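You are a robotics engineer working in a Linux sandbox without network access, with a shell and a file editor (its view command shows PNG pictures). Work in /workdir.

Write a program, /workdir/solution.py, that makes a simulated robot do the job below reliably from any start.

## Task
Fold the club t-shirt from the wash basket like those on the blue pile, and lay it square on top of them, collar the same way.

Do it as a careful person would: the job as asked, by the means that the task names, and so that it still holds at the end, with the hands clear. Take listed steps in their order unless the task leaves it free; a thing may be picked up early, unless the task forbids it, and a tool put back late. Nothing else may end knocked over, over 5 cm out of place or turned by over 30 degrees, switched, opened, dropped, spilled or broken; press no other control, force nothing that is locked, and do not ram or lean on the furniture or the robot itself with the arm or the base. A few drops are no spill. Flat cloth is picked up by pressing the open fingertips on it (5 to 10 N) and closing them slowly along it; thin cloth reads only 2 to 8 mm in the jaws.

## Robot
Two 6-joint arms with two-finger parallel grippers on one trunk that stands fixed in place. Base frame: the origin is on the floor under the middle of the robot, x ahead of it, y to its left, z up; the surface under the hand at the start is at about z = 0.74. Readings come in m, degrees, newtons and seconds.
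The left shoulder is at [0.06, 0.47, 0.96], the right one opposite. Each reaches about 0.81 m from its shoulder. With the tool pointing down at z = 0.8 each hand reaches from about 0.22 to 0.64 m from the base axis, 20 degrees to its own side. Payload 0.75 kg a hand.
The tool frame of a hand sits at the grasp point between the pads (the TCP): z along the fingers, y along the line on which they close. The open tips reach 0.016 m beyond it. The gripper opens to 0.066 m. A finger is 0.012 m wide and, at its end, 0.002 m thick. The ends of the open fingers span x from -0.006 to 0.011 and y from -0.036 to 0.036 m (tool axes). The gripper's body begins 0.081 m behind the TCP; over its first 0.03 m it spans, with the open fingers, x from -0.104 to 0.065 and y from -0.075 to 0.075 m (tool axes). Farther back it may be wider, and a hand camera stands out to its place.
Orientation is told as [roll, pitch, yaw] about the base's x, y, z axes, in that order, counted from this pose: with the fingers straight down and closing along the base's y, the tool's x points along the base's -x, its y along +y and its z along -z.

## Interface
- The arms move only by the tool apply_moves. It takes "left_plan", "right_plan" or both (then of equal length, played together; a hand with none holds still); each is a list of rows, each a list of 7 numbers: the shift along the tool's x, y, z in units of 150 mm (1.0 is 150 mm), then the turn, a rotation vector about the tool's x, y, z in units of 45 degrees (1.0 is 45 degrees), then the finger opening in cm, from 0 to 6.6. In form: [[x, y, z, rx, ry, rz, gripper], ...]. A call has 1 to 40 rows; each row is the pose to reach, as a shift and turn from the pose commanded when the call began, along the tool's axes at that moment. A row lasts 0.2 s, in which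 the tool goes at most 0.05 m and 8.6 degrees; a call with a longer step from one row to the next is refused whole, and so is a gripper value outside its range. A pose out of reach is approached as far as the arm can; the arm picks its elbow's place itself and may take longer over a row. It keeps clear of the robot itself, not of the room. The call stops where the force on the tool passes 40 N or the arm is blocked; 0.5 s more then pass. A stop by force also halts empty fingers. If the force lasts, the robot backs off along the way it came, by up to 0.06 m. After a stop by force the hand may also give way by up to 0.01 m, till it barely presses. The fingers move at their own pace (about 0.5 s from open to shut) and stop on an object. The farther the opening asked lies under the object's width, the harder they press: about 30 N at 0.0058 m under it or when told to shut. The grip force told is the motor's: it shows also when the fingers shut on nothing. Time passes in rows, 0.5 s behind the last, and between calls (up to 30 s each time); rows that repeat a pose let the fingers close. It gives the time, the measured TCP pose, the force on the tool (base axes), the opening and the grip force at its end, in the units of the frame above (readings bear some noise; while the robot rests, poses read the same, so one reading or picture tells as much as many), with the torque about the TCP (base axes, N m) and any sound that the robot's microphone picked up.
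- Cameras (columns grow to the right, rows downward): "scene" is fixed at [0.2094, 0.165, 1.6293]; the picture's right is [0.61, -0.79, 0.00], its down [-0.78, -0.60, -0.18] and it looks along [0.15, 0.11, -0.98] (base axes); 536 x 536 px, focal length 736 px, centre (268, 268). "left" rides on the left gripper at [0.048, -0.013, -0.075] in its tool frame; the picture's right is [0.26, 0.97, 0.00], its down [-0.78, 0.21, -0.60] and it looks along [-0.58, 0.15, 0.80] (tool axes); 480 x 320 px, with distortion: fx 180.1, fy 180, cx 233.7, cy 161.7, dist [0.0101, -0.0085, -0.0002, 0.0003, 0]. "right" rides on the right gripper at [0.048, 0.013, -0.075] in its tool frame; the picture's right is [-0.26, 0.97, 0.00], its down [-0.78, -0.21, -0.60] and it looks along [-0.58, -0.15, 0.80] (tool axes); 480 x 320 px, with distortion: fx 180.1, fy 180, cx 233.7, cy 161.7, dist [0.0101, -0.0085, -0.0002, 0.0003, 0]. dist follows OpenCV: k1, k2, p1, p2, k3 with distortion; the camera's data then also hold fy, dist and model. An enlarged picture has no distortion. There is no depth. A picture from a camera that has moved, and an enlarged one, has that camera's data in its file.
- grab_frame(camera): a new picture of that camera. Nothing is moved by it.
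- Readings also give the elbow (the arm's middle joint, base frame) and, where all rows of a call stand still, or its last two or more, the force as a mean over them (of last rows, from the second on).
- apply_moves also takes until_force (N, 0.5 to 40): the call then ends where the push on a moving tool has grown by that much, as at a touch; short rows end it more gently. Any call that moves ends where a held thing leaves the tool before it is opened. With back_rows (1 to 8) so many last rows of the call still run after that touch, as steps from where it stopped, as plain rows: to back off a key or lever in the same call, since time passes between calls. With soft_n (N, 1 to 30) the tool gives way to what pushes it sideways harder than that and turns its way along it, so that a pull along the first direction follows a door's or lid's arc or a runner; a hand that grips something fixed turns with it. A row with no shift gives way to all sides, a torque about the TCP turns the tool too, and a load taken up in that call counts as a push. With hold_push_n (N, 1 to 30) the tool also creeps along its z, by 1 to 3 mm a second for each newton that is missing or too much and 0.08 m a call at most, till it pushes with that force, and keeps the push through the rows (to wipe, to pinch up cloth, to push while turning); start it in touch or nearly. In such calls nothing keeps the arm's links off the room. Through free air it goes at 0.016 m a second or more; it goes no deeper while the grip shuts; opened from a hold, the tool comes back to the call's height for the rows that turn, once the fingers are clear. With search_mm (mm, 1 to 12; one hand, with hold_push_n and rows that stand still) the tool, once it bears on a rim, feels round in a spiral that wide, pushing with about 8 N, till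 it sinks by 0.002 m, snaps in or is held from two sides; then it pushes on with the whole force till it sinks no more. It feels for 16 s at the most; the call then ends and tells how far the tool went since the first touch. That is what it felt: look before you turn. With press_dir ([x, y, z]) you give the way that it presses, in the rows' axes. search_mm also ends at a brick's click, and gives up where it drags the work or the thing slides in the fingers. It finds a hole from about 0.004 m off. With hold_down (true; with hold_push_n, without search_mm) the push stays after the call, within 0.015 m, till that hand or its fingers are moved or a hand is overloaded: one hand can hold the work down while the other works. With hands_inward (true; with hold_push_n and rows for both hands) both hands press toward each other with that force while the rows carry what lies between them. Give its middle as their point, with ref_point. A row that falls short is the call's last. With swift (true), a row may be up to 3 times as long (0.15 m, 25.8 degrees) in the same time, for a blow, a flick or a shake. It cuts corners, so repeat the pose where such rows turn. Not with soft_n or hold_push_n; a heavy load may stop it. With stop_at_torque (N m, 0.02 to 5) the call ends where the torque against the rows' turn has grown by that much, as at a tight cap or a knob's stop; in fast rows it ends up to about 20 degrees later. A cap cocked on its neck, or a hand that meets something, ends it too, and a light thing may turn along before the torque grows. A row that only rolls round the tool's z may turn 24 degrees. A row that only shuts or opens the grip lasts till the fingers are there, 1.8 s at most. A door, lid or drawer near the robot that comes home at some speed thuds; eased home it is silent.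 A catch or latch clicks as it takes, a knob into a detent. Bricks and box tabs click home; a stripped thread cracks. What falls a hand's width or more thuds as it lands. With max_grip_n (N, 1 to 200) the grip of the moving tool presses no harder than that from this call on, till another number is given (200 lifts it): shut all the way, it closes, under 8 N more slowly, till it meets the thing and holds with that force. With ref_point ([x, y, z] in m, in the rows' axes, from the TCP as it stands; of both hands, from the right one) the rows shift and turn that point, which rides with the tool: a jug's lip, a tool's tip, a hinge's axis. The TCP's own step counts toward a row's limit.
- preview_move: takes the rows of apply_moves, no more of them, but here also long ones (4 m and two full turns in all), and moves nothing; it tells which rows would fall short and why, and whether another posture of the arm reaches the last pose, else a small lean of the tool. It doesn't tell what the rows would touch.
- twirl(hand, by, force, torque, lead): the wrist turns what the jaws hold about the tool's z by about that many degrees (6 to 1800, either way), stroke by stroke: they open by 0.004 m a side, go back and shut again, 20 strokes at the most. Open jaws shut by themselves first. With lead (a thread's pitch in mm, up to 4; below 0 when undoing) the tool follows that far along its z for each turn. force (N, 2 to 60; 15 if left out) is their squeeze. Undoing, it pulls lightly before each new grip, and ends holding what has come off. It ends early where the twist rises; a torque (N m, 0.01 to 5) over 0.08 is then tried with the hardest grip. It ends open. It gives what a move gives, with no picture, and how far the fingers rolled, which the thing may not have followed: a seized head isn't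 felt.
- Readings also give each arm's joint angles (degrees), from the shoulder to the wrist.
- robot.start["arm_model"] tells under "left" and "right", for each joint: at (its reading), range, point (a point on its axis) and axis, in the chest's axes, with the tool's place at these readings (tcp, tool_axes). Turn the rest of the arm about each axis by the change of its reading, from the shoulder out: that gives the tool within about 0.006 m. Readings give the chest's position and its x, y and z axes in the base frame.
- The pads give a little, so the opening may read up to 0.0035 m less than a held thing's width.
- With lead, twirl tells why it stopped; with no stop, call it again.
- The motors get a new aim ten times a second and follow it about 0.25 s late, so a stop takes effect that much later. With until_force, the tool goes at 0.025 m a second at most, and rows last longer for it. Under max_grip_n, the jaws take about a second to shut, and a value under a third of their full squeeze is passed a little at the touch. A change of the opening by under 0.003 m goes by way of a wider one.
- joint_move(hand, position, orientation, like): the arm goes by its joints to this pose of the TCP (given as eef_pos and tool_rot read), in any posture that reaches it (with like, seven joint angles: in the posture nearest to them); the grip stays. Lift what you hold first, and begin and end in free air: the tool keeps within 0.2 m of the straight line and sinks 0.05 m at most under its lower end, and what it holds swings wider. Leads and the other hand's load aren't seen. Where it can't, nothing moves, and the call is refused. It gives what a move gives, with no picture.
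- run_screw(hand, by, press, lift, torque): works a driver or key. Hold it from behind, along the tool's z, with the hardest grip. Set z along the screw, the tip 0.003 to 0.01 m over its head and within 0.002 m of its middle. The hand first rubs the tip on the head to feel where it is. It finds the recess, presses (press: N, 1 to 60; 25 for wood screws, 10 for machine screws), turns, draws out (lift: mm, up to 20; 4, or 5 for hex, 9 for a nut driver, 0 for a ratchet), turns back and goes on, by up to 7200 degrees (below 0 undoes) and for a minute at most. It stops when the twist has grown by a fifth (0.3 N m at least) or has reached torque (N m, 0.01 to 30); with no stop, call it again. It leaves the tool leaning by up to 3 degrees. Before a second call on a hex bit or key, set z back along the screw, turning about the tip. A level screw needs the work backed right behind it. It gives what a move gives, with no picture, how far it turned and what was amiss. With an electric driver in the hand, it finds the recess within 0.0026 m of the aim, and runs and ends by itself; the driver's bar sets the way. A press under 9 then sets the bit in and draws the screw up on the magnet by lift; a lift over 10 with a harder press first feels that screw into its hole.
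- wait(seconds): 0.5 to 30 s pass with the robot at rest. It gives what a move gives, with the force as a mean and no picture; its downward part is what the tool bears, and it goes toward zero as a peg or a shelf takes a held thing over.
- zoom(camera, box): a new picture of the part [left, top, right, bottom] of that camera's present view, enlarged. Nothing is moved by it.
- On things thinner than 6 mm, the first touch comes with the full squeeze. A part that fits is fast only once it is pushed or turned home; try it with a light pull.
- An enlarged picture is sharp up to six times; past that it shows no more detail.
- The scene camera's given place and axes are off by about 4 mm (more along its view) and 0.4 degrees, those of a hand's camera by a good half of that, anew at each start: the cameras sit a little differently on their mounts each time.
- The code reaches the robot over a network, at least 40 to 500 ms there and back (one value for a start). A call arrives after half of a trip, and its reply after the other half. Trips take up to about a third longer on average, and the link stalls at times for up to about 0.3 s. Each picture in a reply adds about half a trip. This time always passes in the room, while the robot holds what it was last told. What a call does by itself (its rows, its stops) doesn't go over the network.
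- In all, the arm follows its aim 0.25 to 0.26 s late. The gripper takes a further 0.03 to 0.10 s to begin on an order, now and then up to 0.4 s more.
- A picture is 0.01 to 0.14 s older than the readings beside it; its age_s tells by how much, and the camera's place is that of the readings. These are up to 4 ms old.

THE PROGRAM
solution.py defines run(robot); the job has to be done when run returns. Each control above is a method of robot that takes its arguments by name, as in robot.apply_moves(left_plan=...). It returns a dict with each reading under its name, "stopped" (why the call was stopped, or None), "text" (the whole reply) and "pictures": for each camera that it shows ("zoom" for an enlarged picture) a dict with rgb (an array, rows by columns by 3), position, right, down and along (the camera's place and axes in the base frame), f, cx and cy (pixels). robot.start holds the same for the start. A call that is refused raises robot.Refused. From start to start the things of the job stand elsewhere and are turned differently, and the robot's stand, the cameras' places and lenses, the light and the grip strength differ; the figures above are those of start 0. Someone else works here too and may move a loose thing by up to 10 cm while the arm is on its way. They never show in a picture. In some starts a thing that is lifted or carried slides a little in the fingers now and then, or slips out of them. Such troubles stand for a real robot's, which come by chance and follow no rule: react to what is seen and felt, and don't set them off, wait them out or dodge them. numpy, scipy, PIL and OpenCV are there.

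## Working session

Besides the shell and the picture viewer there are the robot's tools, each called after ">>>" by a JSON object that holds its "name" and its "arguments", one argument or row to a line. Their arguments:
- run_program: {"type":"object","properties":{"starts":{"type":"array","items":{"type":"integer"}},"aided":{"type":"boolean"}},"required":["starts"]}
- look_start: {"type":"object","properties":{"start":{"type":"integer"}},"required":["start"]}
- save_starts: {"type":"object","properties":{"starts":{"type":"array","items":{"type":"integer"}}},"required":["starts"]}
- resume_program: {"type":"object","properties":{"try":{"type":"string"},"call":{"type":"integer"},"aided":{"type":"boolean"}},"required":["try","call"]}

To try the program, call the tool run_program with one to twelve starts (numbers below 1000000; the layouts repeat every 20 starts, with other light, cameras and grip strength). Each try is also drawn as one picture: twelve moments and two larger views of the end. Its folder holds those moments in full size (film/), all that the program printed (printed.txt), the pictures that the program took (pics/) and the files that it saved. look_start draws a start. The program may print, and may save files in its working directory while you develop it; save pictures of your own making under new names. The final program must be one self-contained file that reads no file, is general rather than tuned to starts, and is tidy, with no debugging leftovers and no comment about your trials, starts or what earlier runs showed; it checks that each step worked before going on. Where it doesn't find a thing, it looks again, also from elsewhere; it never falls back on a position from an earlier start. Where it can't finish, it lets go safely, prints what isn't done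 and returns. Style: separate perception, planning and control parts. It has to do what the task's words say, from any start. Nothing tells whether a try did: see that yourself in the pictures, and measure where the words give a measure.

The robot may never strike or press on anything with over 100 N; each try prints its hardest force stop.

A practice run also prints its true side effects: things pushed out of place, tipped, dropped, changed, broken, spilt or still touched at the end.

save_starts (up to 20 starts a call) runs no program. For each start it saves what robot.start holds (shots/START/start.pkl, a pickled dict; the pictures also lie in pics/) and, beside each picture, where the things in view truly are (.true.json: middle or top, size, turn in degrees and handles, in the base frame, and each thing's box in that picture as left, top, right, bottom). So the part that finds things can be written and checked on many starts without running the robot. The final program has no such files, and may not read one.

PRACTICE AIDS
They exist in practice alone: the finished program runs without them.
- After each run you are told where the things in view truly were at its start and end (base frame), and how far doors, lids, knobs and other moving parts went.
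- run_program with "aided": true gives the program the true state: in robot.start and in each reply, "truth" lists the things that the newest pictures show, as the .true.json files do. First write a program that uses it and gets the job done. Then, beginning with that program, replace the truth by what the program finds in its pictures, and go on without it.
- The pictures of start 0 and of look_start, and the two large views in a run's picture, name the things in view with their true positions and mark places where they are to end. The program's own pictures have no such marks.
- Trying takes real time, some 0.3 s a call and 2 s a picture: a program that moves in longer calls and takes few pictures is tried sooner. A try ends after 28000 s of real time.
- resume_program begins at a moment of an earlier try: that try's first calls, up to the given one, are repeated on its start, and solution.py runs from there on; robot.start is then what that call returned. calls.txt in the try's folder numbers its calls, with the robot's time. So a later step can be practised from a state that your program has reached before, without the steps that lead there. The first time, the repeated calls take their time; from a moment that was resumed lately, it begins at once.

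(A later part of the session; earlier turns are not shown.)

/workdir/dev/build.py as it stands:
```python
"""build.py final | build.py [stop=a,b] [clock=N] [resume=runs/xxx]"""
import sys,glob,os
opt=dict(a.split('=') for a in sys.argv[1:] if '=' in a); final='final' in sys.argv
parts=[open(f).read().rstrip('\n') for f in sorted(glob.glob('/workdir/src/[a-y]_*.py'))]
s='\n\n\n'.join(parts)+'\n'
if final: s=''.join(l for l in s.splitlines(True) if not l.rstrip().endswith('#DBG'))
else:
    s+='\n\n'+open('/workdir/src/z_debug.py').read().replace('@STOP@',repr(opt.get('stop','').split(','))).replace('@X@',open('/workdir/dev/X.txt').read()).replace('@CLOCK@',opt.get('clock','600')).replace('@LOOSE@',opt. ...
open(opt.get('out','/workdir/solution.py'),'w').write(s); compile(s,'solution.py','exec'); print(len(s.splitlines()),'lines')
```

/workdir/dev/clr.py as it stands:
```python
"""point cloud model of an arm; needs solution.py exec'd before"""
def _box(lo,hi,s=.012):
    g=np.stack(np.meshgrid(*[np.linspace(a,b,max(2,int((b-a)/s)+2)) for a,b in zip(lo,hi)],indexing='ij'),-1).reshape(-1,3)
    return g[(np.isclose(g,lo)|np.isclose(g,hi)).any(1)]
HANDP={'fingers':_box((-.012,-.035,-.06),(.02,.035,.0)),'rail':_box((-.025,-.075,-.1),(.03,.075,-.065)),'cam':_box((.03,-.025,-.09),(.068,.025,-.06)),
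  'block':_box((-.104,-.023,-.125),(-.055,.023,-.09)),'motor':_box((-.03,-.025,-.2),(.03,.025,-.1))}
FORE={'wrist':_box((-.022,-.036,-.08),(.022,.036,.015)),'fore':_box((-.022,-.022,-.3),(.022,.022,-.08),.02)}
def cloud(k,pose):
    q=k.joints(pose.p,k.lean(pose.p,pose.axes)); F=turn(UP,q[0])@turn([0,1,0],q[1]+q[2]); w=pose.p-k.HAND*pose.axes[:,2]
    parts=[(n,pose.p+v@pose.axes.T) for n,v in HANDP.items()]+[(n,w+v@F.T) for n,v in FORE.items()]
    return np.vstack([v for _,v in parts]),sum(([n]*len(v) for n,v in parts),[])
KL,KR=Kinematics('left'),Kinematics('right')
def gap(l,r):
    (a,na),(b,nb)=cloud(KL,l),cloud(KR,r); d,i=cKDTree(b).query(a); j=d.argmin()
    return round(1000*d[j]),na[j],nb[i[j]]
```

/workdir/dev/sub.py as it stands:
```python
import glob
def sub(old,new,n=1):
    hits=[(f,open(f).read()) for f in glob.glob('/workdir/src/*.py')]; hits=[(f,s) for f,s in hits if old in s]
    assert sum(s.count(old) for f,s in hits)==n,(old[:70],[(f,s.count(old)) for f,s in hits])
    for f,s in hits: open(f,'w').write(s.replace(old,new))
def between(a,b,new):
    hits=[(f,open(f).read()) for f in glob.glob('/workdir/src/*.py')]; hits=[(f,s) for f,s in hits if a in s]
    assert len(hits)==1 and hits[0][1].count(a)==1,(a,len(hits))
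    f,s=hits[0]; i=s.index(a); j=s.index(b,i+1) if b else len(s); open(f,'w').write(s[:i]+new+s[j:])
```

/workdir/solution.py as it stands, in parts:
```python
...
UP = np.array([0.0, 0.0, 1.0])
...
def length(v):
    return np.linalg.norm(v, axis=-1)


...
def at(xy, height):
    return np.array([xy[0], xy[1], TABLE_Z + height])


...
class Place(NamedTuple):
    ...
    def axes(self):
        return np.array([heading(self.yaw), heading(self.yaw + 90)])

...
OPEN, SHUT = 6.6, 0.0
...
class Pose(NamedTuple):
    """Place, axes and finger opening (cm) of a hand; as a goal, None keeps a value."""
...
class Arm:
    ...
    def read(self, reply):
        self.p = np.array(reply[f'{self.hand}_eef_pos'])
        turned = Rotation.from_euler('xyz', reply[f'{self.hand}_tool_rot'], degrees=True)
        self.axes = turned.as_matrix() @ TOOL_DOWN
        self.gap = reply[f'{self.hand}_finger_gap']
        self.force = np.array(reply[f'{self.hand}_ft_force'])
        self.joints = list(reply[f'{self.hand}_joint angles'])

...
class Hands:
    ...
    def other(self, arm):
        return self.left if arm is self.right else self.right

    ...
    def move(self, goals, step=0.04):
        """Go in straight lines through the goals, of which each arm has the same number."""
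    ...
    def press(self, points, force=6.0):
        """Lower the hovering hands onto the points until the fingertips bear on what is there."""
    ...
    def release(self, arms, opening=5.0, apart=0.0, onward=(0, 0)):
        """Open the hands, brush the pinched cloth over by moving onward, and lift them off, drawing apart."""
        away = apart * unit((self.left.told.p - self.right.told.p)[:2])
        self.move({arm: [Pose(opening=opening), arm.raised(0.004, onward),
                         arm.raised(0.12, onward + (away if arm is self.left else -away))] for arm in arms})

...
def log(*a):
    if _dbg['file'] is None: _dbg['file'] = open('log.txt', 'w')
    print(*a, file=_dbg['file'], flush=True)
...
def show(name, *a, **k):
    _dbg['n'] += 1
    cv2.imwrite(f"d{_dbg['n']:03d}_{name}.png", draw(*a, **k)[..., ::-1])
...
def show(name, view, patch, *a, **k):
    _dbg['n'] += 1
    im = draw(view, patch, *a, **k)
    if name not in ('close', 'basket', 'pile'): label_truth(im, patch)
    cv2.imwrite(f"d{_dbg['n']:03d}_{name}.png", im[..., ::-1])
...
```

```bash
cd /workdir; grep -v "register\| 1\.4[56]" runs/072_start416/log.txt | cut -c1-110 | head -190
```

```text
resumed 470.1 470.1 inspect
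STEP inspect at 470.1
  473.4 l [0.25 0.6  1.07] e[ 6 -2  0] F[2 0 2] tilt 0 gap 35.6 q[-33 -23 111   0  93  -4] t13
  498.5 r [ 0.57 -0.18  1.24] e[  5   3 -13] F[-2 -1 -2] tilt 50 gap 20.2 q[ 25  31  23  14  80 -34] t12
  502.7 r [ 0.57 -0.1   0.78] e[ -7  -3 -24] F[2 1 0] tilt 35 gap 20.2 q[ 29  56  66  37  39 -66] t17
  506.1 l [0.57 0.03 0.88] e[ -6   2 -16] F[-4  2  0] tilt 35 gap 65.9 q[ 36  56  43  23  56 -44] t16
  507.4 l [0.57 0.03 0.81] e[ -5   1 -10] F[ 1 -1  0] tilt 35 gap 65.9 q[ 36  60  48  27  47 -49] t7
  508.7 l [0.575 0.029 0.792] e[ -8   3 -16] F[-3  3  0] tilt 35 gap 65.9 q[ 35  63  46  27  46 -49] t6
  509.8 l [0.578 0.026 0.788] e[ -8   4 -14] F[-3  3  2] tilt 35 gap 65.9 q[ 35  65  43  27  47 -49] t6
  511.0 l [0.578 0.026 0.785] e[ -6   3 -13] F[-4  2  3] tilt 35 gap 65.9 q[ 35  66  42  27  47 -49] t6
  512.2 l [0.578 0.026 0.782] e[ -4   2 -10] F[-4  2  3] tilt 35 gap 65.9 q[ 35  66  41  27  47 -49] t7
  513.3 l [0.578 0.026 0.779] e[-4  2 -8] F[-5  2  5] tilt 35 gap 65.9 q[ 35  66  41  27  47 -49] t6
  515.6 l [0.578 0.026 0.779] e[ 1  2 -7] F[3 0 8] tilt 35 gap 4.5 q[ 35  66  41  27  46 -49] t15
  517.5 r [ 0.558 -0.132  0.829] e[ -7   1 -25] F[ 3  2 -1] tilt 35 gap 65.9 q[ 27  46  75  37  41 -68] t13
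  519.5 r [ 0.546 -0.165  0.878] e[ -8   6 -22] F[ 4  3 -1] tilt 35 gap 65.9 q[ 25  37  81  36  45 -68] t11
  521.4 r [ 0.535 -0.197  0.927] e[-16  19 -28] F[ 4  8 -5] tilt 35 gap 65.8 q[ 23  29  86  35  50 -68] t11
  523.3 r [ 0.523 -0.229  0.977] e[-22  34 -37] F[  4  12 -10] tilt 35 gap 65.8 q[ 22  23  87  34  56 -68] t11
  525.2 r [ 0.511 -0.262  1.026] e[-24  41 -67] F[  7  16 -16] tilt 35 gap 65.9 q[ 19  21  87  33  64 -67] t11
  527.5 l [0.578 0.026 0.899] e[-31 -33 -16] F[-2 -6  2] tilt 35 gap 49.7 q[ 38  59  34  23  60 -42] t12
SETBACK the shirt clung to a finger 
  528.7 r [ 0.511 -0.262  1.036] e[-12  22 -29] F[ 1  8 -6] tilt 35 gap 65.9 q[ 16  16  85  32  66 -66] t4
  530.6 r [ 0.511 -0.262  1.156] e[-14  30 -34] F[ -3  13 -19] tilt 35 gap 65.9 q[ 17  17  61  29  86 -54] t8
  531.7 l [0.578 0.026 0.909] e[-42 -56  23] F[ -5 -10  13] tilt 35 gap 49.6 q[ 40  56  31  24  61 -42] t4
  533.6 l [0.578 0.026 1.029] e[-28 -33 -11] F[-4 -4  2] tilt 40 gap 49.7 q[ 40  50  28  15  65 -32] t6
STEP inspect at 533.6
  537.1 l [0.25 0.6  1.07] e[ 3 -1  0] F[2 1 1] tilt 0 gap 35.7 q[-34 -23 111   0  93  -4] t16
  542.4 r [ 0.3  -0.45  1.1 ] e[ 4  0 -4] F[1 0 0] tilt 0 gap 65.9 q[  5 -21 104   0  98   5] t8
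  545.0 l [0.57 0.12 1.24] e[ -3  -7 -24] F[-3  1 -2] tilt 57 gap 19.6 q[ 32  28  35  10  64 -30] t9
  549.1 l [0.57 0.04 0.78] e[-8 -7 -5] F[ 3 -3  6] tilt 35 gap 19.6 q[ 35  61  51  30  42 -53] t21
  552.0 r [ 0.57 -0.09  0.88] e[ -8  -5 -16] F[-2 -2  0] tilt 35 gap 65.9 q[ 30  46  63  29  49 -55] t16
  553.3 r [ 0.57 -0.09  0.81] e[-3 -1 -9] F[0 0 0] tilt 35 gap 65.9 q[ 30  52  63  33  42 -60] t7
  554.7 r [ 0.573 -0.089  0.791] e[ -6  -4 -13] F[-2 -2  1] tilt 35 gap 65.9 q[ 30  55  63  34  41 -62] t7
  555.8 r [ 0.576 -0.086  0.783] e[ -7  -4 -13] F[-2 -2  1] tilt 35 gap 65.9 q[ 30  56  61  34  41 -62] t5
  556.9 r [ 0.576 -0.086  0.78 ] e[ -7  -4 -13] F[-3 -2  1] tilt 35 gap 65.9 q[ 30  57  61  34  41 -62] t6
  558.0 r [ 0.576 -0.086  0.778] e[ -6  -4 -14] F[-3 -2  0] tilt 35 gap 65.9 q[ 30  58  60  34  41 -62] t6
  559.1 r [ 0.576 -0.086  0.775] e[ -6  -3 -14] F[-4 -2  2] tilt 35 gap 65.9 q[ 30  58  60  34  41 -62] t6
  560.3 r [ 0.576 -0.086  0.772] e[ -5  -3 -11] F[-2 -2  1] tilt 35 gap 65.9 q[ 30  58  60  34  41 -62] t6
  561.4 r [ 0.576 -0.086  0.769] e[-4 -3 -9] F[ 0 -1  2] tilt 35 gap 65.9 q[ 30  58  60  35  40 -62] t6
  562.6 r [ 0.576 -0.086  0.766] e[ -5  -3 -10] F[-2 -1  1] tilt 35 gap 65.9 q[ 30  58  60  35  40 -63] t6
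  563.7 r [ 0.576 -0.086  0.764] e[-5 -3 -8] F[-3 -3  3] tilt 35 gap 65.8 q[ 30  59  60  35  40 -63] t6
  564.8 r [ 0.576 -0.086  0.761] e[-4 -3 -5] F[-6 -5  7] tilt 35 gap 65.7 q[ 30  59  60  35  40 -63] t6
SETBACK the fingers met nothing 
  565.9 l [0.57 0.04 0.79] e[-10  -3 -14] F[ 0 -2  4] tilt 35 gap 19.6 q[ 35  61  51  29  43 -53] t7
  568.1 l [0.57 0.04 0.91] e[ -9   3 -35] F[ 0 -1 -1] tilt 35 gap 39.6 q[ 35  53  46  23  57 -44] t11
  569.2 r [ 0.576 -0.086  0.771] e[ -4  -2 -15] F[0 2 1] tilt 35 gap 65.9 q[ 30  59  60  35  40 -63] t5
  571.1 r [ 0.576 -0.086  0.891] e[ -8  -3 -31] F[ 0  1 -1] tilt 35 gap 65.9 q[ 30  49  58  28  52 -53] t7
STEP inspect at 571.1
  575.3 l [0.25 0.6  1.07] e[-1 -1 -6] F[1 0 0] tilt 0 gap 35.6 q[-34 -24 113   0  92  -5] t17
  580.6 r [ 0.3  -0.45  1.1 ] e[ 2  5 -3] F[0 1 1] tilt 0 gap 65.9 q[  6 -21 104   0  98   6] t7
  583.2 l [0.57 0.12 1.24] e[ -7 -10 -17] F[-3  2 -3] tilt 57 gap 19.5 q[ 33  29  31   9  66 -28] t7
  587.4 l [0.57 0.04 0.78] e[-6 -8 -6] F[ 2 -3  7] tilt 35 gap 19.6 q[ 35  62  51  30  42 -53] t13
  590.4 r [ 0.57 -0.09  0.88] e[ -4   0 -16] F[-3 -2  0] tilt 35 gap 65.9 q[ 30  47  60  28  50 -54] t15
  591.7 r [ 0.57 -0.09  0.81] e[ -1   1 -10] F[ 0 -1  0] tilt 35 gap 65.9 q[ 30  53  62  32  43 -60] t8
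  593.0 r [ 0.571 -0.091  0.792] e[-3  1 -8] F[0 1 1] tilt 35 gap 65.9 q[ 30  54  63  34  41 -62] t8
  594.4 r [ 0.573 -0.091  0.78 ] e[ -7  -1 -13] F[-3 -2  1] tilt 35 gap 65.9 q[ 30  56  63  35  40 -62] t7
  595.5 r [ 0.573 -0.091  0.777] e[ -7  -1 -12] F[-2 -2  2] tilt 35 gap 65.9 q[ 30  56  63  35  40 -63] t6
  596.6 r [ 0.573 -0.091  0.774] e[ -6  -1 -11] F[-1 -1  1] tilt 35 gap 65.9 q[ 30  56  63  35  40 -63] t7
  597.8 r [ 0.573 -0.091  0.771] e[-6 -1 -9] F[-1 -1  1] tilt 35 gap 65.9 q[ 30  57  63  35  39 -64] t7
  598.9 r [ 0.573 -0.091  0.768] e[-6 -1 -9] F[-1  0  1] tilt 35 gap 65.9 q[ 30  57  63  36  39 -64] t7
  600.0 r [ 0.573 -0.091  0.766] e[-5 -1 -8] F[0 0 1] tilt 35 gap 65.9 q[ 30  57  63  36  39 -64] t7
  601.1 r [ 0.573 -0.091  0.763] e[-5 -1 -7] F[-1  0  2] tilt 35 gap 65.9 q[ 30  57  63  36  38 -64] t8
  602.5 r [ 0.573 -0.091  0.76 ] e[-5 -1 -5] F[-2 -1  4] tilt 35 gap 65.9 q[ 30  58  63  36  38 -64] t8
  603.6 r [ 0.573 -0.091  0.757] e[-4  0 -2] F[-4 -3  8] tilt 35 gap 65.9 q[ 30  58  63  37  38 -65] t7
SETBACK the fingers met nothing 
  604.7 l [0.57 0.04 0.79] e[ -7  -4 -15] F[ 3 -4  3] tilt 35 gap 19.6 q[ 35  61  51  30  43 -53] t7
  606.8 l [0.57 0.04 0.91] e[-10   4 -38] F[ 0 -2 -2] tilt 35 gap 39.5 q[ 35  53  48  24  56 -44] t14
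  607.9 r [ 0.573 -0.091  0.767] e[ -4   0 -12] F[2 1 4] tilt 35 gap 65.9 q[ 30  58  63  36  38 -64] t6
  609.9 r [ 0.573 -0.091  0.887] e[ -5  -1 -31] F[-1  1 -1] tilt 35 gap 65.9 q[ 30  48  59  28  51 -53] t9
STEP inspect at 609.9
  613.9 l [0.25 0.6  1.07] e[-2  0 -6] F[1 1 1] tilt 0 gap 35.6 q[-35 -24 113   0  92  -5] t18
  619.2 r [ 0.3  -0.45  1.1 ] e[ 5  2 -4] F[1 0 1] tilt 0 gap 65.9 q[  5 -20 104   0  97   5] t8
  621.8 l [0.57 0.12 1.24] e[ -2  -7 -15] F[-4  1 -4] tilt 57 gap 19.5 q[ 32  31  28   9  68 -29] t11
  625.9 l [0.57 0.04 0.78] e[-6 -9 -6] F[ 4 -4  6] tilt 35 gap 19.6 q[ 35  62  50  30  42 -53] t20
  628.9 r [ 0.57 -0.09  0.88] e[ -4  -7 -14] F[-3 -2  0] tilt 35 gap 65.9 q[ 30  46  61  28  50 -54] t16
  630.2 r [ 0.57 -0.09  0.81] e[ 0 -4 -7] F[0 1 0] tilt 35 gap 65.9 q[ 30  52  63  32  43 -60] t7
  631.5 r [ 0.57  -0.086  0.789] e[ -3  -7 -13] F[-2 -1  0] tilt 35 gap 65.9 q[ 30  55  63  33  41 -61] t7
  632.6 r [ 0.573 -0.083  0.783] e[ -4  -7 -13] F[-4 -2  1] tilt 35 gap 65.9 q[ 30  56  61  34  41 -61] t7
  633.7 r [ 0.573 -0.083  0.78 ] e[ -4  -7 -12] F[-3 -1  2] tilt 35 gap 65.9 q[ 30  57  61  34  41 -61] t6
  634.9 r [ 0.573 -0.083  0.777] e[ -4  -7 -12] F[-3 -1  1] tilt 35 gap 65.9 q[ 30  57  61  34  41 -61] t7
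  636.0 r [ 0.573 -0.083  0.774] e[ -4  -6 -12] F[-2 -1  1] tilt 35 gap 65.9 q[ 30  57  61  34  40 -61] t7
  637.1 r [ 0.573 -0.083  0.772] e[ -4  -7 -11] F[-3 -2  1] tilt 35 gap 65.9 q[ 30  58  61  34  40 -62] t7
  638.2 r [ 0.573 -0.083  0.769] e[ -4  -7 -12] F[-2 -1  2] tilt 35 gap 65.9 q[ 30  58  61  34  40 -62] t7
  639.4 r [ 0.573 -0.083  0.766] e[ -4  -7 -10] F[-2 -2  1] tilt 35 gap 65.9 q[ 30  58  61  34  40 -62] t7
  640.5 r [ 0.573 -0.083  0.763] e[-4 -6 -8] F[-4 -3  4] tilt 35 gap 65.8 q[ 30  58  61  34  40 -62] t7
  642.0 r [ 0.573 -0.083  0.763] e[-3 -6 -9] F[0 0 2] tilt 35 gap 0.0 q[ 30  58  61  35  39 -63] t9
  644.4 r [ 0.573 -0.083  0.883] e[-11  -4 -34] F[-1  0 -1] tilt 35 gap 50.5 q[ 31  49  60  28  50 -54] t12
SETBACK the shirt clung to a finger 
  645.5 r [ 0.573 -0.083  0.893] e[-10  -3 -36] F[ 0  1 -2] tilt 35 gap 50.5 q[ 31  48  59  28  52 -52] t6
  647.4 r [ 0.573 -0.083  1.013] e[ -3   1 -22] F[-2 -1 -1] tilt 35 gap 50.5 q[ 31  46  38  22  71 -42] t10
  648.5 l [0.57 0.04 0.79] e[ -8  -4 -16] F[ 3 -4  3] tilt 35 gap 19.6 q[ 35  61  52  30  42 -53] t6
  650.6 l [0.57 0.04 0.91] e[ -6   0 -36] F[ 0 -1 -1] tilt 35 gap 39.6 q[ 35  54  44  23  58 -44] t11
STEP inspect at 650.6
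  654.6 l [0.25 0.6  1.07] e[ 0  0 -5] F[1 2 0] tilt 0 gap 35.6 q[-34 -24 113   0  92  -5] t17
  660.0 r [ 0.3  -0.45  1.1 ] e[ 1  6 -8] F[2 0 1] tilt 0 gap 65.5 q[  6 -21 105   0  97   6] t8
  662.5 l [0.57 0.12 1.24] e[ -1  -3 -24] F[-3  2 -3] tilt 57 gap 19.5 q[ 32  28  35  10  64 -30] t8
  666.7 l [0.57 0.04 0.78] e[-6 -7 -6] F[ 2 -4  5] tilt 35 gap 19.6 q[ 35  62  51  30  42 -53] t15
  669.7 r [ 0.57 -0.09  0.88] e[ -5  -4 -21] F[-4 -2  0] tilt 35 gap 65.5 q[ 30  47  62  29  49 -54] t17
  671.0 r [ 0.57 -0.09  0.81] e[-3 -3 -8] F[0 0 2] tilt 35 gap 65.5 q[ 30  52  63  33  42 -60] t7
  672.3 r [ 0.573 -0.087  0.79 ] e[ -6  -5 -12] F[-2  0  1] tilt 35 gap 65.5 q[ 30  55  62  33  42 -61] t8
  673.4 r [ 0.576 -0.085  0.782] e[ -6  -6 -12] F[-3 -1  1] tilt 35 gap 65.5 q[ 30  57  61  34  42 -61] t6
  674.6 r [ 0.576 -0.085  0.779] e[ -5  -6 -12] F[-3 -1  1] tilt 35 gap 65.5 q[ 30  57  61  34  42 -61] t6
  675.7 r [ 0.576 -0.085  0.776] e[ -5  -6 -13] F[-3 -2  1] tilt 35 gap 65.5 q[ 30  58  61  34  41 -62] t6
  676.9 r [ 0.576 -0.085  0.773] e[ -5  -6 -13] F[-2 -2  2] tilt 35 gap 65.5 q[ 30  58  60  34  41 -62] t6
  678.0 r [ 0.576 -0.085  0.77 ] e[ -5  -5 -13] F[-4 -1  1] tilt 35 gap 65.5 q[ 30  58  60  34  41 -62] t6
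  679.1 r [ 0.576 -0.085  0.768] e[ -4  -5 -11] F[-2 -1  2] tilt 35 gap 65.5 q[ 30  58  60  34  40 -62] t6
  680.2 r [ 0.576 -0.085  0.765] e[-4 -5 -9] F[-4 -3  4] tilt 35 gap 65.5 q[ 30  58  60  34  40 -62] t6
  681.4 r [ 0.576 -0.085  0.762] e[-4 -5 -7] F[-3 -3  4] tilt 35 gap 65.4 q[ 30  59  60  35  40 -62] t6
  682.5 r [ 0.576 -0.085  0.759] e[-3 -4 -4] F[-6 -4  7] tilt 35 gap 65.2 q[ 30  59  60  35  40 -63] t6
SETBACK the fingers met nothing 
  683.6 l [0.57 0.04 0.79] e[ -8  -3 -16] F[ 0 -1  4] tilt 35 gap 19.6 q[ 35  61  51  29  43 -52] t7
  685.8 l [0.57 0.04 0.91] e[ -8   2 -35] F[ 0  1 -1] tilt 35 gap 39.6 q[ 34  54  45  24  57 -44] t11
  686.9 r [ 0.576 -0.085  0.769] e[ -3  -4 -14] F[1 2 3] tilt 35 gap 65.7 q[ 30  59  60  35  40 -63] t4
  688.9 r [ 0.576 -0.085  0.889] e[ -5  -4 -31] F[ 0  0 -1] tilt 35 gap 65.5 q[ 30  50  56  28  53 -52] t7
STEP inspect at 688.9
  693.2 l [0.25 0.6  1.07] e[ 3  2 -6] F[2 1 0] tilt 0 gap 35.6 q[-34 -23 112   0  92  -5] t17
  698.5 r [ 0.3  -0.45  1.1 ] e[ 2 -1  4] F[0 0 0] tilt 0 gap 65.5 q[  4 -21 103   0  99   5] t7
  701.2 l [0.57 0.12 1.24] e[  7  -3 -19] F[-4  3 -3] tilt 57 gap 19.5 q[ 31  32  28  10  67 -30] t9
  705.4 l [0.57 0.04 0.78] e[-6 -6 -4] F[ 3 -4  6] tilt 35 gap 19.5 q[ 35  61  50  30  43 -53] t18
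  708.4 r [ 0.57 -0.09  0.88] e[ -7  -7 -14] F[-2 -2  1] tilt 35 gap 65.5 q[ 30  46  63  28  50 -54] t16
  709.7 r [ 0.57 -0.09  0.81] e[-4 -4 -6] F[1 0 1] tilt 35 gap 65.5 q[ 30  51  64  33  42 -61] t7
  711.1 r [ 0.574 -0.086  0.788] e[ -4  -7 -12] F[-2 -1  1] tilt 35 gap 65.5 q[ 30  56  62  33  41 -61] t8
  712.3 r [ 0.574 -0.083  0.782] e[ -3  -9 -13] F[-3 -3  0] tilt 35 gap 65.5 q[ 30  57  61  33  41 -61] t5
  713.4 r [ 0.574 -0.083  0.779] e[ -2  -9 -12] F[-2 -1  2] tilt 35 gap 65.5 q[ 30  57  61  34  41 -61] t6
  714.5 r [ 0.574 -0.083  0.777] e[ -3  -8 -12] F[-3 -1  1] tilt 35 gap 65.5 q[ 30  57  60  34  41 -61] t6
  715.6 r [ 0.574 -0.083  0.774] e[ -2  -7 -12] F[-3 -1  1] tilt 35 gap 65.5 q[ 30  58  60  34  41 -61] t6
  716.8 r [ 0.574 -0.083  0.771] e[-1 -6 -9] F[-1  0  0] tilt 35 gap 65.5 q[ 30  58  60  34  40 -62] t6
  717.9 r [ 0.574 -0.083  0.768] e[-1 -6 -8] F[0 0 0] tilt 35 gap 65.5 q[ 30  58  60  34  40 -62] t6
  719.0 r [ 0.574 -0.083  0.765] e[-2 -5 -8] F[-1 -1  0] tilt 35 gap 65.5 q[ 30  58  60  34  40 -62] t7
  720.1 r [ 0.574 -0.083  0.763] e[-1 -5 -7] F[0 0 1] tilt 35 gap 65.5 q[ 30  59  60  35  39 -62] t8
  721.2 r [ 0.574 -0.083  0.76 ] e[-1 -5 -5] F[-2 -3  4] tilt 35 gap 65.4 q[ 30  59  60  35  39 -62] t7
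SETBACK the fingers met nothing 
  722.3 l [0.57 0.04 0.79] e[ -7  -3 -14] F[ 3 -4  4] tilt 35 gap 19.5 q[ 35  61  51  30  43 -53] t6
  724.5 l [0.57 0.04 0.91] e[ -8   3 -33] F[ 1  0 -1] tilt 35 gap 39.5 q[ 35  53  46  23  57 -44] t11
  725.6 r [ 0.574 -0.083  0.77 ] e[ -2  -5 -15] F[2 2 2] tilt 35 gap 65.8 q[ 30  59  60  35  40 -62] t5
  727.5 r [ 0.574 -0.083  0.89 ] e[ -4  -6 -30] F[ 0  0 -2] tilt 35 gap 65.5 q[ 30  49  57  27  52 -52] t8
STEP inspect at 727.5
  731.7 l [0.25 0.6  1.07] e[ 2  1 -2] F[1 1 0] tilt 0 gap 35.6 q[-34 -23 112   0  93  -5] t19
  737.0 r [ 0.3  -0.45  1.1 ] e[ 2  0 -4] F[1 0 1] tilt 0 gap 65.5 q[  5 -21 104   0  98   5] t8
  739.6 l [0.57 0.12 1.24] e[ -6 -11 -21] F[-3  1 -3] tilt 57 gap 19.5 q[ 33  28  35   9  64 -29] t8
  743.8 l [0.57 0.04 0.78] e[ -5 -15  -4] F[ 2 -5  8] tilt 35 gap 19.6 q[ 36  62  49  30  42 -52] t17
  746.7 r [ 0.57 -0.09  0.88] e[ -5 -11 -16] F[-2 -2 -1] tilt 35 gap 65.5 q[ 30  46  63  28  49 -55] t21
  748.0 r [ 0.57 -0.09  0.81] e[ 0 -6 -9] F[0 0 0] tilt 35 gap 65.5 q[ 30  52  64  33  42 -60] t9
  749.4 r [ 0.57  -0.084  0.791] e[ -4  -8 -13] F[-2 -1  0] tilt 35 gap 65.5 q[ 30  55  62  33  41 -61] t9
  750.5 r [ 0.574 -0.082  0.783] e[ -3  -7 -12] F[-3 -2  0] tilt 35 gap 65.5 q[ 30  57  61  33  41 -61] t8
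  751.6 r [ 0.574 -0.082  0.78 ] e[ -3  -7 -11] F[-3  0  0] tilt 35 gap 65.5 q[ 30  57  60  33  41 -61] t8
  752.8 r [ 0.574 -0.082  0.777] e[ -3  -7 -11] F[-2 -2  0] tilt 35 gap 65.5 q[ 30  57  60  33  41 -61] t7
  753.9 r [ 0.574 -0.082  0.775] e[ -3  -7 -12] F[-3 -2  0] tilt 35 gap 65.5 q[ 30  58  60  34  41 -61] t7
  755.0 r [ 0.574 -0.082  0.772] e[ -4  -7 -12] F[-4 -2  1] tilt 35 gap 65.5 q[ 30  58  60  34  41 -61] t7
  756.1 r [ 0.574 -0.082  0.769] e[ -3  -7 -10] F[-2 -2  1] tilt 35 gap 65.5 q[ 30  58  60  34  40 -62] t8
  757.3 r [ 0.574 -0.082  0.766] e[ -3  -7 -10] F[-2  0  1] tilt 35 gap 65.5 q[ 30  58  60  34  40 -62] t8
  758.4 r [ 0.574 -0.082  0.763] e[-3 -7 -8] F[-4 -3  4] tilt 35 gap 65.4 q[ 30  58  60  34  40 -62] t8
  760.3 r [ 0.574 -0.082  0.763] e[-2 -5 -9] F[ 0  1 -1] tilt 35 gap 2.9 q[ 30  59  60  35  39 -62] t12
  762.2 l [0.558 0.072 0.829] e[ -9   1 -27] F[ 4 -2 -1] tilt 35 gap 65.7 q[ 33  52  64  31  42 -56] t10
  764.2 l [0.546 0.105 0.878] e[ -5   0 -25] F[ 3 -2 -1] tilt 35 gap 65.7 q[ 30  42  72  31  44 -58] t8
  766.1 l [0.535 0.137 0.927] e[ -9  -7 -24] F[ 4 -4 -2] tilt 35 gap 65.7 q[ 28  33  78  31  48 -59] t7
  768.0 l [0.523 0.169 0.977] e[-17 -21 -31] F[ 5 -9 -6] tilt 35 gap 65.5 q[ 27  26  81  31  54 -59] t7
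  769.9 l [0.511 0.202 1.026] e[ -1  -1 -18] F[ 2 -1  0] tilt 35 gap 65.7 q[ 21  19  81  30  61 -59] t9
  771.8 l [0.499 0.234 1.075] e[ -1  -1 -22] F[ 1  1 -2] tilt 35 gap 65.7 q[ 18  14  80  29  69 -58] t8
  773.7 l [0.488 0.266 1.124] e[  0  -2 -20] F[ 1 -1 -1] tilt 35 gap 65.7 q[ 14  10  75  29  78 -58] t8
  775.9 r [ 0.574 -0.082  0.883] e[ -7  -5 -30] F[ 1 -1  0] tilt 35 gap 49.8 q[ 30  49  58  28  51 -53] t10
SETBACK the shirt clung to a finger 
  777.0 r [ 0.574 -0.082  0.893] e[ -7  -6 -32] F[ 0  0 -1] tilt 35 gap 49.8 q[ 30  49  57  27  52 -52] t1
  779.0 r [ 0.574 -0.082  1.013] e[ -1  -2 -24] F[-2 -1 -2] tilt 35 gap 49.8 q[ 30  46  37  22  72 -42] t1
STEP inspect at 779.0
  782.0 l [0.25 0.6  1.07] e[ 3 -2 -1] F[2 0 1] tilt 0 gap 35.6 q[-34 -24 112   0  93  -4] t1
STEP start_over at 785.9
  793.6 r [0.556 0.013 0.899] e[-6 -8 -4] F[0 0 0] tilt 40 gap 44.8 q[44 49 53  0 40  0] t2
  794.9 r [0.556 0.013 0.829] e[-4 -8 -7] F[0 0 2] tilt 40 gap 44.8 q[44 55 56  0 31  0] t1
shift right [0.004 0.002] 0.014
  797.1 r [0.564 0.023 0.779] e[-3 -7 -7] F[-4 -3  4] tilt 40 gap 44.7 q[44 63 49  0 29  0] t8
  798.4 r [0.563 0.023 0.767] e[ 1 -4  4] F[-2 -4  9] tilt 40 gap 44.7 q[44 64 48  0 28  0] t7
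  800.1 r [0.563 0.023 0.767] e[ 1 -4  2] F[ 0 -2  6] tilt 40 gap 7.1 q[44 64 48  0 27  0] t11
  802.1 r [0.563 0.023 0.99 ] e[ -3  -5 -36] F[-1  0  0] tilt 41 gap 6.9 q[44 54 31  0 58  0] t11
  804.4 r [ 0.5  -0.12  1.24] e[  7   8 -20] F[2 2 2] tilt 44 gap 6.9 q[39 28 28  0 83  0] t10
  808.3 r [ 0.62 -0.18  0.79] e[-3  1 -7] F[-3 -3  3] tilt 10 gap 6.4 q[28 68 30  0 74  0] t21
  810.8 r [ 0.62 -0.18  0.91] e[ -6  -4 -26] F[ 2  1 -1] tilt 14 gap 59.6 q[27 57 31  0 80  0] t13
STEP return_pile at 810.8
STEP tidy_up at 810.8
END 810.8 the shirt is not folded on the pile
```

```bash
cd /workdir && grep -n -A18 "def strip_off" src/d_control.py && grep -n -A9 "def stripping_poses" src/c_planning.py && grep -n -A32 "def play" src/d_control.py | cut -c1-160; ls runs | tail -3
```

```text
231:    def strip_off(self, arm, trail, spot):
232-        """Pull off cloth that clings to a finger: trail it, hold it down with the other hand and draw away."""
233-        other = self.other(arm)
234-        self.travel({other: REST[other.hand]})
235-        self.travel({arm: trail[0]})
236-        self.move({arm: trail[1:]})
237-        self.hover({other: spot}, 0.05)
238-        self.press({other: spot.p + 0.006 * UP})
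239-        self.move({other: [Pose(opening=SHUT)]})
240-        for _ in range(7):
241-            if other.holding and length(arm.lag) < 0.06:
242-                self.move({arm: [Pose(arm.told.p - 0.06 * trail[-1].axes[:, 2], opening=OPEN)]}, 0.015)
243-        self.release([other])
244-
245-    def drag(self, arm, path):
246-        """Hang what the hand holds at the head of the path and draw it out along the rest."""
247-        if arm.told.p[2] < TABLE_Z + 0.25:
248-            self.move({arm: [Pose(at(arm.told.p, 0.25))]}, 0.048)
249-        self.play({arm: arm.kinematics.sweep(arm.told, path[0], 0.048, 8.3)})
480:    def stripping_poses(hand):
481-        """A way for that hand to trail cloth beyond the pile's lane, and the spot at which the other hand pins it."""
482-        side = 1 if hand == 'left' else -1
483-        trail = [Pose(at((0.57, side * y - 0.03), height), pointing(-70 * side, 35), 2.0)
484-                 for y, height in ((0.15, 0.5), (0.0, 0.3), (-0.05, 0.15), (0.07, 0.04))]
485-        return trail, Pose(at((0.57, -0.06 * side - 0.03), 0.02), pointing(70 * side, 35), OPEN)
486-
487-    def retrieving_grip(self, loose, pile):
488-        """Where to pinch the shirt that lies on the pile, or with the part `loose` beside it."""
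489-        cells = [] if loose is None else loose.cells[~pile.holds(loose.cells, 0.055)][::25]
61:    def play(self, paths, swift=False):
62-        """Run one pose a row for each arm. A call that ends early is a setback."""
63-        count = max(len(path) for path in paths.values())
64-        paths = {arm: path + path[-1:] * (count - len(path)) for arm, path in paths.items()}
65-        for first in range(0, count, 40):
66-            chunks = {arm: path[first:first + 40] for arm, path in paths.items()}
67-            plans = {f'{arm.hand}_plan': [arm.row(pose) for pose in chunk] for arm, chunk in chunks.items()}
68-            t0 = _time.time()  #DBG
69-            try:
70-                reply = self.robot.apply_moves(swift=swift, **plans)
71-            except self.robot.Refused as refusal:
72-                raise Setback(f'a move was refused: {refusal}') from refusal
73-            trouble = reply['stopped'] or 'out of reach' in reply['text'] and 'a pose was out of reach'
74-            for arm in self.arms:
75-                arm.read(reply)
76-                if reply['stopped'] or trouble and arm in chunks:
77-                    arm.told = Pose(arm.p, arm.axes, SHUT if arm.gap < 0.012 else min(100 * arm.gap, OPEN))
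78-                elif arm in chunks:
79-                    arm.told = chunks[arm][-1]
80-                arm.told_is_guess |= bool(trouble or swift and length(arm.lag[:2]) > 0.03)
81-            for arm, chunk in chunks.items():  #DBG
82-                log(f"  {reply['clock']:.1f} {arm.hand[0]} {chunk[-1].p} e{((arm.p - chunk[-1].p) * 1000).round().astype(int)} F{arm.force.round().astype(int
83-            _dbg['clock'] = reply['clock']; _dbg['calls'] = _dbg.get('calls', 0) + 1  #DBG
84-            if trouble: log('TEXT', [l for l in reply['text'].splitlines() if not l.startswith(('left_', 'right_', 'chest', 'clock', 'truth'))])  #DBG
85-            arrived = all(length(arm.p - path[-1].p) < 0.025 for arm, path in chunks.items())
86-            if trouble and not (arrived and (swift or not reply['stopped'])):
87-                raise Setback(trouble)
88-
89-    def anchor(self, arm):
90-        """Rows count from the pose last commanded. Where that is not known, command the present one."""
91-        angles = Rotation.from_matrix(arm.axes @ TOOL_DOWN).as_euler('xyz', degrees=True)
92-        here = Pose(arm.p + 0.01 * UP, arm.axes, arm.told.opening)
93-        try:
070_start429
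071_start416
072_start416
```

```bash
cd /workdir/dev && cat > /tmp/p.py <<'E'
exec(open('sub.py').read())
sub('''        self.press({other: spot.p + 0.006 * UP})
        self.move({other: [Pose(opening=SHUT)]})
        for _ in range(7):
            if other.holding and length(arm.lag) < 0.06:
                self.move({arm: [Pose(arm.told.p - 0.06 * trail[-1].axes[:, 2], opening=OPEN)]}, 0.015)
        self.release([other])
''','''        self.press({other: spot.p})
        self.move({other: [Pose(opening=SHUT)]})
        tug = -0.06 * trail[-1].axes[:, 2]
        for _ in range(7 if other.holding else 0):
            self.move({arm: [Pose(arm.told.p + tug, opening=OPEN)]}, 0.015)
            if length(arm.lag) > 0.05:
                self.move({arm: [Pose(arm.told.p - 2 * tug)]})
                break
        self.release([other])
''')
sub('''        """Pull off cloth that clings to a finger: trail it, hold it down with the other hand and draw away."""
''','''        """Pull off cloth that clings to a finger: trail it, hold it down with the other hand and draw away.

        If it holds fast, it is given slack again before the other hand lets go.
        """
''')
sub("Pose(at((0.57, -0.06 * side - 0.03), 0.02), pointing","Pose(at((0.57, -0.06 * side - 0.03), 0.012), pointing")
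E
python3 -c "exec(open('/tmp/p.py').read())"; cd /workdir
python3 dev/build.py clock=1300 && timeout 500 python3 -W ignore dev/mock2.py 12 0 3 2>&1 | tail -12 | cut -c1-220; python3 dev/build.py final && python3 dev/lint.py && rm -rf data/src_073 && cp -r src data/src_073 && cp solution.py data/solution_073.py; grep -c "DBG\|log(\|show(" solution.py
```

```text
2119 lines
  close t 136 swift True (76, 'block', 'cam', 11, 11, '[ 0.29 -0.06  0.87]', '[ 0.4  -0.19  0.87]')
  close t 150 swift True (71, 'block', 'cam', 0, 10, '[0.34 0.07 0.91]', '[0.51 0.04 0.91]')
  close t 239 swift False (48, 'block', 'block', 2, 5, '[0.24 0.02 0.82]', '[ 0.25 -0.14  0.82]')
  close t 241 swift True (62, 'block', 'block', 1, 13, '[0.23 0.05 0.99]', '[ 0.25 -0.15  0.99]')
0 state 8 time 358 basket [ 0.001 -0.002] pile [-0.011  0.004] 3 slip 0.016
  close t 81 swift True (99, 'block', 'block', 13, 15, '[0.24 0.08 0.87]', '[ 0.5  -0.12  0.97]')
  close t 125 swift True (81, 'block', 'cam', 11, 11, '[ 0.29 -0.05  0.87]', '[ 0.4  -0.19  0.87]')
  close t 139 swift True (71, 'block', 'cam', 0, 10, '[0.34 0.08 0.91]', '[0.51 0.04 0.91]')
  close t 252 swift False (48, 'block', 'block', 9, 9, '[0.25 0.02 0.82]', '[ 0.25 -0.14  0.82]')
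  close t 254 swift False (48, 'block', 'block', 0, 5, '[0.25 0.02 0.82]', '[ 0.25 -0.14  0.82]')
  close t 256 swift True (59, 'block', 'block', 1, 12, '[0.23 0.06 0.99]', '[ 0.25 -0.14  0.99]')
3 state 8 time 384 basket [0.008 0.002] pile [0.001 0.002] 1 slip 0.016
1959 lines
0
```

>>> {"name": "run_program", "arguments": {
  "starts": [441,443,444,445,447,448,450,451,452,456,457,458]
}}

```text
start 441: the program ran to its end; ended at 496 s after 355 calls; force stops 0; side effects: none; picture: runs/073_start441/film.png
truly, at the start (base frame, m): blue club t-shirt middle [0.445, 0.147, 0.776], its own corners (two of the hem, then the upper outer ends) [[0.407, 0.127, 0.746], [0.441, 0.176, 0.745], [0.453, 0.238, 0.745], [0.46, 0.087, 0.745]], the middle of its top edge [0.483, 0.198, 0.769], 20% lying open; wash basket middle [0.437, 0.152, 0.77], turned -115.0 degrees
truly, at the end (base frame, m): blue club t-shirt middle [0.358, -0.639, 0.792], its own corners (two of the hem, then the upper outer ends) [[0.43, -0.618, 0.79], [0.429, -0.685, 0.79], [0.413, -0.586, 0.798], [0.411, -0.688, 0.793]], the middle of its top edge [0.479, -0.637, 0.783], 29% lying open
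truly, parts that move: top tool cabinet drawer slides from 0 (shut) to 375 (open) mm: 0 at the start, 0 to 0 on the way, 0 at the end; second tool cabinet drawer slides from 0 (shut) to 375 (open) mm: 0 at the start, 0 to 0 on the way, 0 at the end; third tool cabinet drawer slides from 0 (shut) to 375 (open) mm: 0 at the start, 0 to 0 on the way, 0 at the end

start 443: the program ran to its end; ended at 546 s after 343 calls; force stops 0; side effects: none; picture: runs/073_start443/film.png
truly, at the start (base frame, m): blue club t-shirt middle [0.437, -0.105, 0.776], its own corners (two of the hem, then the upper outer ends) [[0.398, -0.122, 0.746], [0.435, -0.076, 0.745], [0.45, -0.014, 0.745], [0.449, -0.165, 0.745]], the middle of its top edge [0.478, -0.055, 0.769], 20% lying open; wash basket middle [0.429, -0.099, 0.77], turned -118.0 degrees
truly, at the end (base frame, m): blue club t-shirt middle [0.375, -0.84, 0.792], its own corners (two of the hem, then the upper outer ends) [[0.447, -0.837, 0.79], [0.455, -0.911, 0.788], [0.423, -0.79, 0.799], [0.439, -0.873, 0.789]], the middle of its top edge [0.492, -0.833, 0.783], 30% lying open
truly, parts that move: second tool cabinet drawer slides from 0 (shut) to 375 (open) mm: 0 at the start, 0 to 0 on the way, 0 at the end; third tool cabinet drawer slides from 0 (shut) to 375 (open) mm: 0 at the start, 0 to 0 on the way, 0 at the end

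start 444: the program ran to its end; ended at 1230 s after 726 calls; force stops 0; side effects: none; picture: runs/073_start444/film.png
truly, at the start (base frame, m): blue club t-shirt middle [0.426, -0.02, 0.776], its own corners (two of the hem, then the upper outer ends) [[0.389, -0.041, 0.746], [0.421, 0.009, 0.745], [0.43, 0.072, 0.745], [0.443, -0.079, 0.745]], the middle of its top edge [0.462, 0.033, 0.769], 19% lying open; wash basket middle [0.417, -0.015, 0.77], turned -112.0 degrees
truly, at the end (base frame, m): blue club t-shirt middle [0.353, -0.777, 0.793], its own corners (two of the hem, then the upper outer ends) [[0.393, -0.778, 0.787], [0.401, -0.839, 0.788], [0.409, -0.737, 0.794], [0.436, -0.814, 0.783]], the middle of its top edge [0.488, -0.781, 0.783], 31% lying open
truly, parts that move: top tool cabinet drawer slides from 0 (shut) to 375 (open) mm: 0 at the start, 0 to 0 on the way, 0 at the end; second tool cabinet drawer slides from 0 (shut) to 375 (open) mm: 0 at the start, 0 to 0 on the way, 0 at the end; third tool cabinet drawer slides from 0 (shut) to 375 (open) mm: 0 at the start, 0 to 0 on the way, 0 at the end

start 445: the program ran to its end; ended at 838 s after 498 calls; force stops 0; side effects: none; picture: runs/073_start445/film.png
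truly, at the start (base frame, m): blue club t-shirt middle [0.411, 0.015, 0.776], its own corners (two of the hem, then the upper outer ends) [[0.379, -0.013, 0.746], [0.4, 0.042, 0.745], [0.397, 0.105, 0.745], [0.439, -0.039, 0.745]], the middle of its top edge [0.436, 0.074, 0.769], 20% lying open; wash basket middle [0.402, 0.018, 0.77], turned -101.0 degrees
truly, at the end (base frame, m): blue club t-shirt middle [0.368, -0.724, 0.793], its own corners (two of the hem, then the upper outer ends) [[0.436, -0.707, 0.789], [0.441, -0.768, 0.791], [0.421, -0.668, 0.802], [0.426, -0.778, 0.794]], the middle of its top edge [0.49, -0.719, 0.783], 28% lying open

start 447: the program ran to its end; ended at 452 s after 340 calls; force stops 0; side effects: none; picture: runs/073_start447/film.png
truly, at the start (base frame, m): blue club t-shirt middle [0.439, -0.086, 0.776], its own corners (two of the hem, then the upper outer ends) [[0.404, -0.111, 0.746], [0.431, -0.059, 0.745], [0.433, 0.005, 0.745], [0.462, -0.143, 0.745]], the middle of its top edge [0.469, -0.03, 0.769], 20% lying open; wash basket middle [0.43, -0.083, 0.77], turned -106.0 degrees
truly, at the end (base frame, m): blue club t-shirt middle [0.423, -0.896, 0.792], its own corners (two of the hem, then the upper outer ends) [[0.49, -0.881, 0.79], [0.483, -0.928, 0.789], [0.485, -0.853, 0.798], [0.49, -0.938, 0.791]], the middle of its top edge [0.548, -0.889, 0.783], 30% lying open
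truly, parts that move: top tool cabinet drawer slides from 0 (shut) to 375 (open) mm: 0 at the start, 0 to 0 on the way, 0 at the end

start 448: the program ran to its end; ended at 499 s after 363 calls; force stops 0; side effects: none; picture: runs/073_start448/film.png
truly, at the start (base frame, m): blue club t-shirt middle [0.451, 0.123, 0.776], its own corners (two of the hem, then the upper outer ends) [[0.437, 0.082, 0.746], [0.428, 0.141, 0.745], [0.393, 0.194, 0.745], [0.503, 0.09, 0.745]], the middle of its top edge [0.443, 0.186, 0.769], 20% lying open; wash basket middle [0.441, 0.121, 0.77], turned -71.0 degrees
truly, at the end (base frame, m): blue club t-shirt middle [0.37, -0.644, 0.794], its own corners (two of the hem, then the upper outer ends) [[0.464, -0.634, 0.791], [0.441, -0.666, 0.786], [0.407, -0.586, 0.799], [0.417, -0.701, 0.794]], the middle of its top edge [0.482, -0.634, 0.784], 27% lying open
truly, parts that move: top tool cabinet drawer slides from 0 (shut) to 375 (open) mm: 0 at the start, 0 to 0 on the way, 0 at the end; second tool cabinet drawer slides from 0 (shut) to 375 (open) mm: 0 at the start, 0 to 0 on the way, 0 at the end; third tool cabinet drawer slides from 0 (shut) to 375 (open) mm: 0 at the start, 0 to 0 on the way, 0 at the end

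start 450: the program ran to its end; ended at 1109 s after 683 calls; force stops 0; side effects: none; picture: runs/073_start450/film.png
truly, at the start (base frame, m): blue club t-shirt middle [0.462, 0.105, 0.776], its own corners (two of the hem, then the upper outer ends) [[0.43, 0.077, 0.746], [0.451, 0.132, 0.745], [0.448, 0.195, 0.745], [0.491, 0.051, 0.745]], the middle of its top edge [0.487, 0.164, 0.769], 20% lying open; wash basket middle [0.453, 0.108, 0.77], turned -100.0 degrees
truly, at the end (base frame, m): blue club t-shirt middle [0.409, -0.687, 0.793], its own corners (two of the hem, then the upper outer ends) [[0.452, -0.652, 0.789], [0.463, -0.696, 0.795], [0.475, -0.654, 0.795], [0.47, -0.737, 0.794]], the middle of its top edge [0.538, -0.697, 0.783], 31% lying open
truly, parts that move: top tool cabinet drawer slides from 0 (shut) to 375 (open) mm: 0 at the start, 0 to 0 on the way, 0 at the end; second tool cabinet drawer slides from 0 (shut) to 375 (open) mm: 0 at the start, 0 to 0 on the way, 0 at the end; third tool cabinet drawer slides from 0 (shut) to 375 (open) mm: 0 at the start, 0 to 0 on the way, 0 at the end
spread: a pinch came up empty
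spread: a pinch came up empty
stack: stopped in row 3 (left hand): the arm was blocked (arm near the robot's body); the commanded

start 451: the program ran to its end; ended at 544 s after 367 calls; force stops 0; side effects: none; picture: runs/073_start451/film.png
truly, at the start (base frame, m): blue club t-shirt middle [0.414, -0.072, 0.776], its own corners (two of the hem, then the upper outer ends) [[0.387, -0.105, 0.746], [0.398, -0.047, 0.745], [0.384, 0.015, 0.745], [0.451, -0.12, 0.745]], the middle of its top edge [0.428, -0.009, 0.769], 20% lying open; wash basket middle [0.404, -0.07, 0.77], turned -90.0 degrees
truly, at the end (base frame, m): blue club t-shirt middle [0.374, -0.82, 0.793], its own corners (two of the hem, then the upper outer ends) [[0.457, -0.822, 0.791], [0.435, -0.864, 0.788], [0.422, -0.758, 0.801], [0.428, -0.868, 0.79]], the middle of its top edge [0.488, -0.786, 0.783], 29% lying open

start 452: the program ran to its end; ended at 794 s after 496 calls; force stops 0; side effects: none; picture: runs/073_start452/film.png
truly, at the start (base frame, m): blue club t-shirt middle [0.43, -0.129, 0.776], its own corners (two of the hem, then the upper outer ends) [[0.413, -0.168, 0.746], [0.409, -0.109, 0.745], [0.379, -0.053, 0.745], [0.48, -0.166, 0.745]], the middle of its top edge [0.428, -0.065, 0.769], 20% lying open; wash basket middle [0.421, -0.13, 0.77], turned -75.0 degrees
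truly, at the end (base frame, m): blue club t-shirt middle [0.413, -0.894, 0.793], its own corners (two of the hem, then the upper outer ends) [[0.484, -0.854, 0.791], [0.481, -0.935, 0.788], [0.466, -0.838, 0.797], [0.475, -0.916, 0.788]], the middle of its top edge [0.541, -0.885, 0.783], 30% lying open
truly, parts that move: top tool cabinet drawer slides from 0 (shut) to 375 (open) mm: 0 at the start, 0 to 0 on the way, 0 at the end; second tool cabinet drawer slides from 0 (shut) to 375 (open) mm: 0 at the start, 0 to 0 on the way, 0 at the end; third tool cabinet drawer slides from 0 (shut) to 375 (open) mm: 0 at the start, 0 to 0 on the way, 0 at the end

start 456: the program ran to its end; ended at 1738 s after 1132 calls; force stops 0; side effects: none; picture: runs/073_start456/film.png
truly, at the start (base frame, m): blue club t-shirt middle [0.432, 0.124, 0.776], its own corners (two of the hem, then the upper outer ends) [[0.392, 0.109, 0.746], [0.431, 0.153, 0.745], [0.45, 0.214, 0.745], [0.44, 0.063, 0.745]], the middle of its top edge [0.476, 0.171, 0.769], 20% lying open; wash basket middle [0.424, 0.13, 0.77], turned -121.0 degrees
truly, at the end (base frame, m): blue club t-shirt middle [0.359, -0.626, 0.792], its own corners (two of the hem, then the upper outer ends) [[0.422, -0.642, 0.79], [0.423, -0.682, 0.787], [0.405, -0.564, 0.798], [0.429, -0.677, 0.788]], the middle of its top edge [0.486, -0.617, 0.783], 28% lying open
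truly, parts that move: top tool cabinet drawer slides from 0 (shut) to 375 (open) mm: 0 at the start, 0 to 0 on the way, 0 at the end; second tool cabinet drawer slides from 0 (shut) to 375 (open) mm: 0 at the start, 0 to 0 on the way, 0 at the end; third tool cabinet drawer slides from 0 (shut) to 375 (open) mm: 0 at the start, 0 to 0 on the way, 0 at the end
looking: a pose was out of reach

start 457: the program ran to its end; ended at 533 s after 365 calls; force stops 0; side effects: none; picture: runs/073_start457/film.png
truly, at the start (base frame, m): blue club t-shirt middle [0.396, 0.149, 0.776], its own corners (two of the hem, then the upper outer ends) [[0.368, 0.116, 0.746], [0.381, 0.174, 0.745], [0.368, 0.236, 0.745], [0.432, 0.099, 0.745]], the middle of its top edge [0.411, 0.211, 0.769], 20% lying open; wash basket middle [0.386, 0.15, 0.77], turned -92.0 degrees
truly, at the end (base frame, m): blue club t-shirt middle [0.393, -0.635, 0.794], its own corners (two of the hem, then the upper outer ends) [[0.456, -0.628, 0.789], [0.473, -0.643, 0.788], [0.436, -0.573, 0.8], [0.455, -0.689, 0.792]], the middle of its top edge [0.508, -0.623, 0.784], 27% lying open
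truly, parts that move: top tool cabinet drawer slides from 0 (shut) to 375 (open) mm: 0 at the start, 0 to 0 on the way, 0 at the end; second tool cabinet drawer slides from 0 (shut) to 375 (open) mm: 0 at the start, 0 to 0 on the way, 0 at the end; third tool cabinet drawer slides from 0 (shut) to 375 (open) mm: 0 at the start, 0 to 0 on the way, 0 at the end

start 458: the program ran to its end; ended at 462 s after 346 calls; force stops 0; side effects: none; picture: runs/073_start458/film.png
truly, at the start (base frame, m): blue club t-shirt middle [0.409, -0.151, 0.776], its own corners (two of the hem, then the upper outer ends) [[0.384, -0.185, 0.746], [0.393, -0.127, 0.745], [0.377, -0.065, 0.745], [0.448, -0.198, 0.745]], the middle of its top edge [0.421, -0.088, 0.769], 20% lying open; wash basket middle [0.4, -0.15, 0.77], turned -89.0 degrees
truly, at the end (base frame, m): blue club t-shirt middle [0.419, -0.88, 0.793], its own corners (two of the hem, then the upper outer ends) [[0.492, -0.852, 0.791], [0.484, -0.896, 0.787], [0.467, -0.825, 0.796], [0.475, -0.92, 0.792]], the middle of its top edge [0.535, -0.876, 0.783], 29% lying open
truly, parts that move: second tool cabinet drawer slides from 0 (shut) to 375 (open) mm: 0 at the start, 0 to 0 on the way, 0 at the end; third tool cabinet drawer slides from 0 (shut) to 375 (open) mm: 0 at the start, 0 to 0 on the way, 0 at the end
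```

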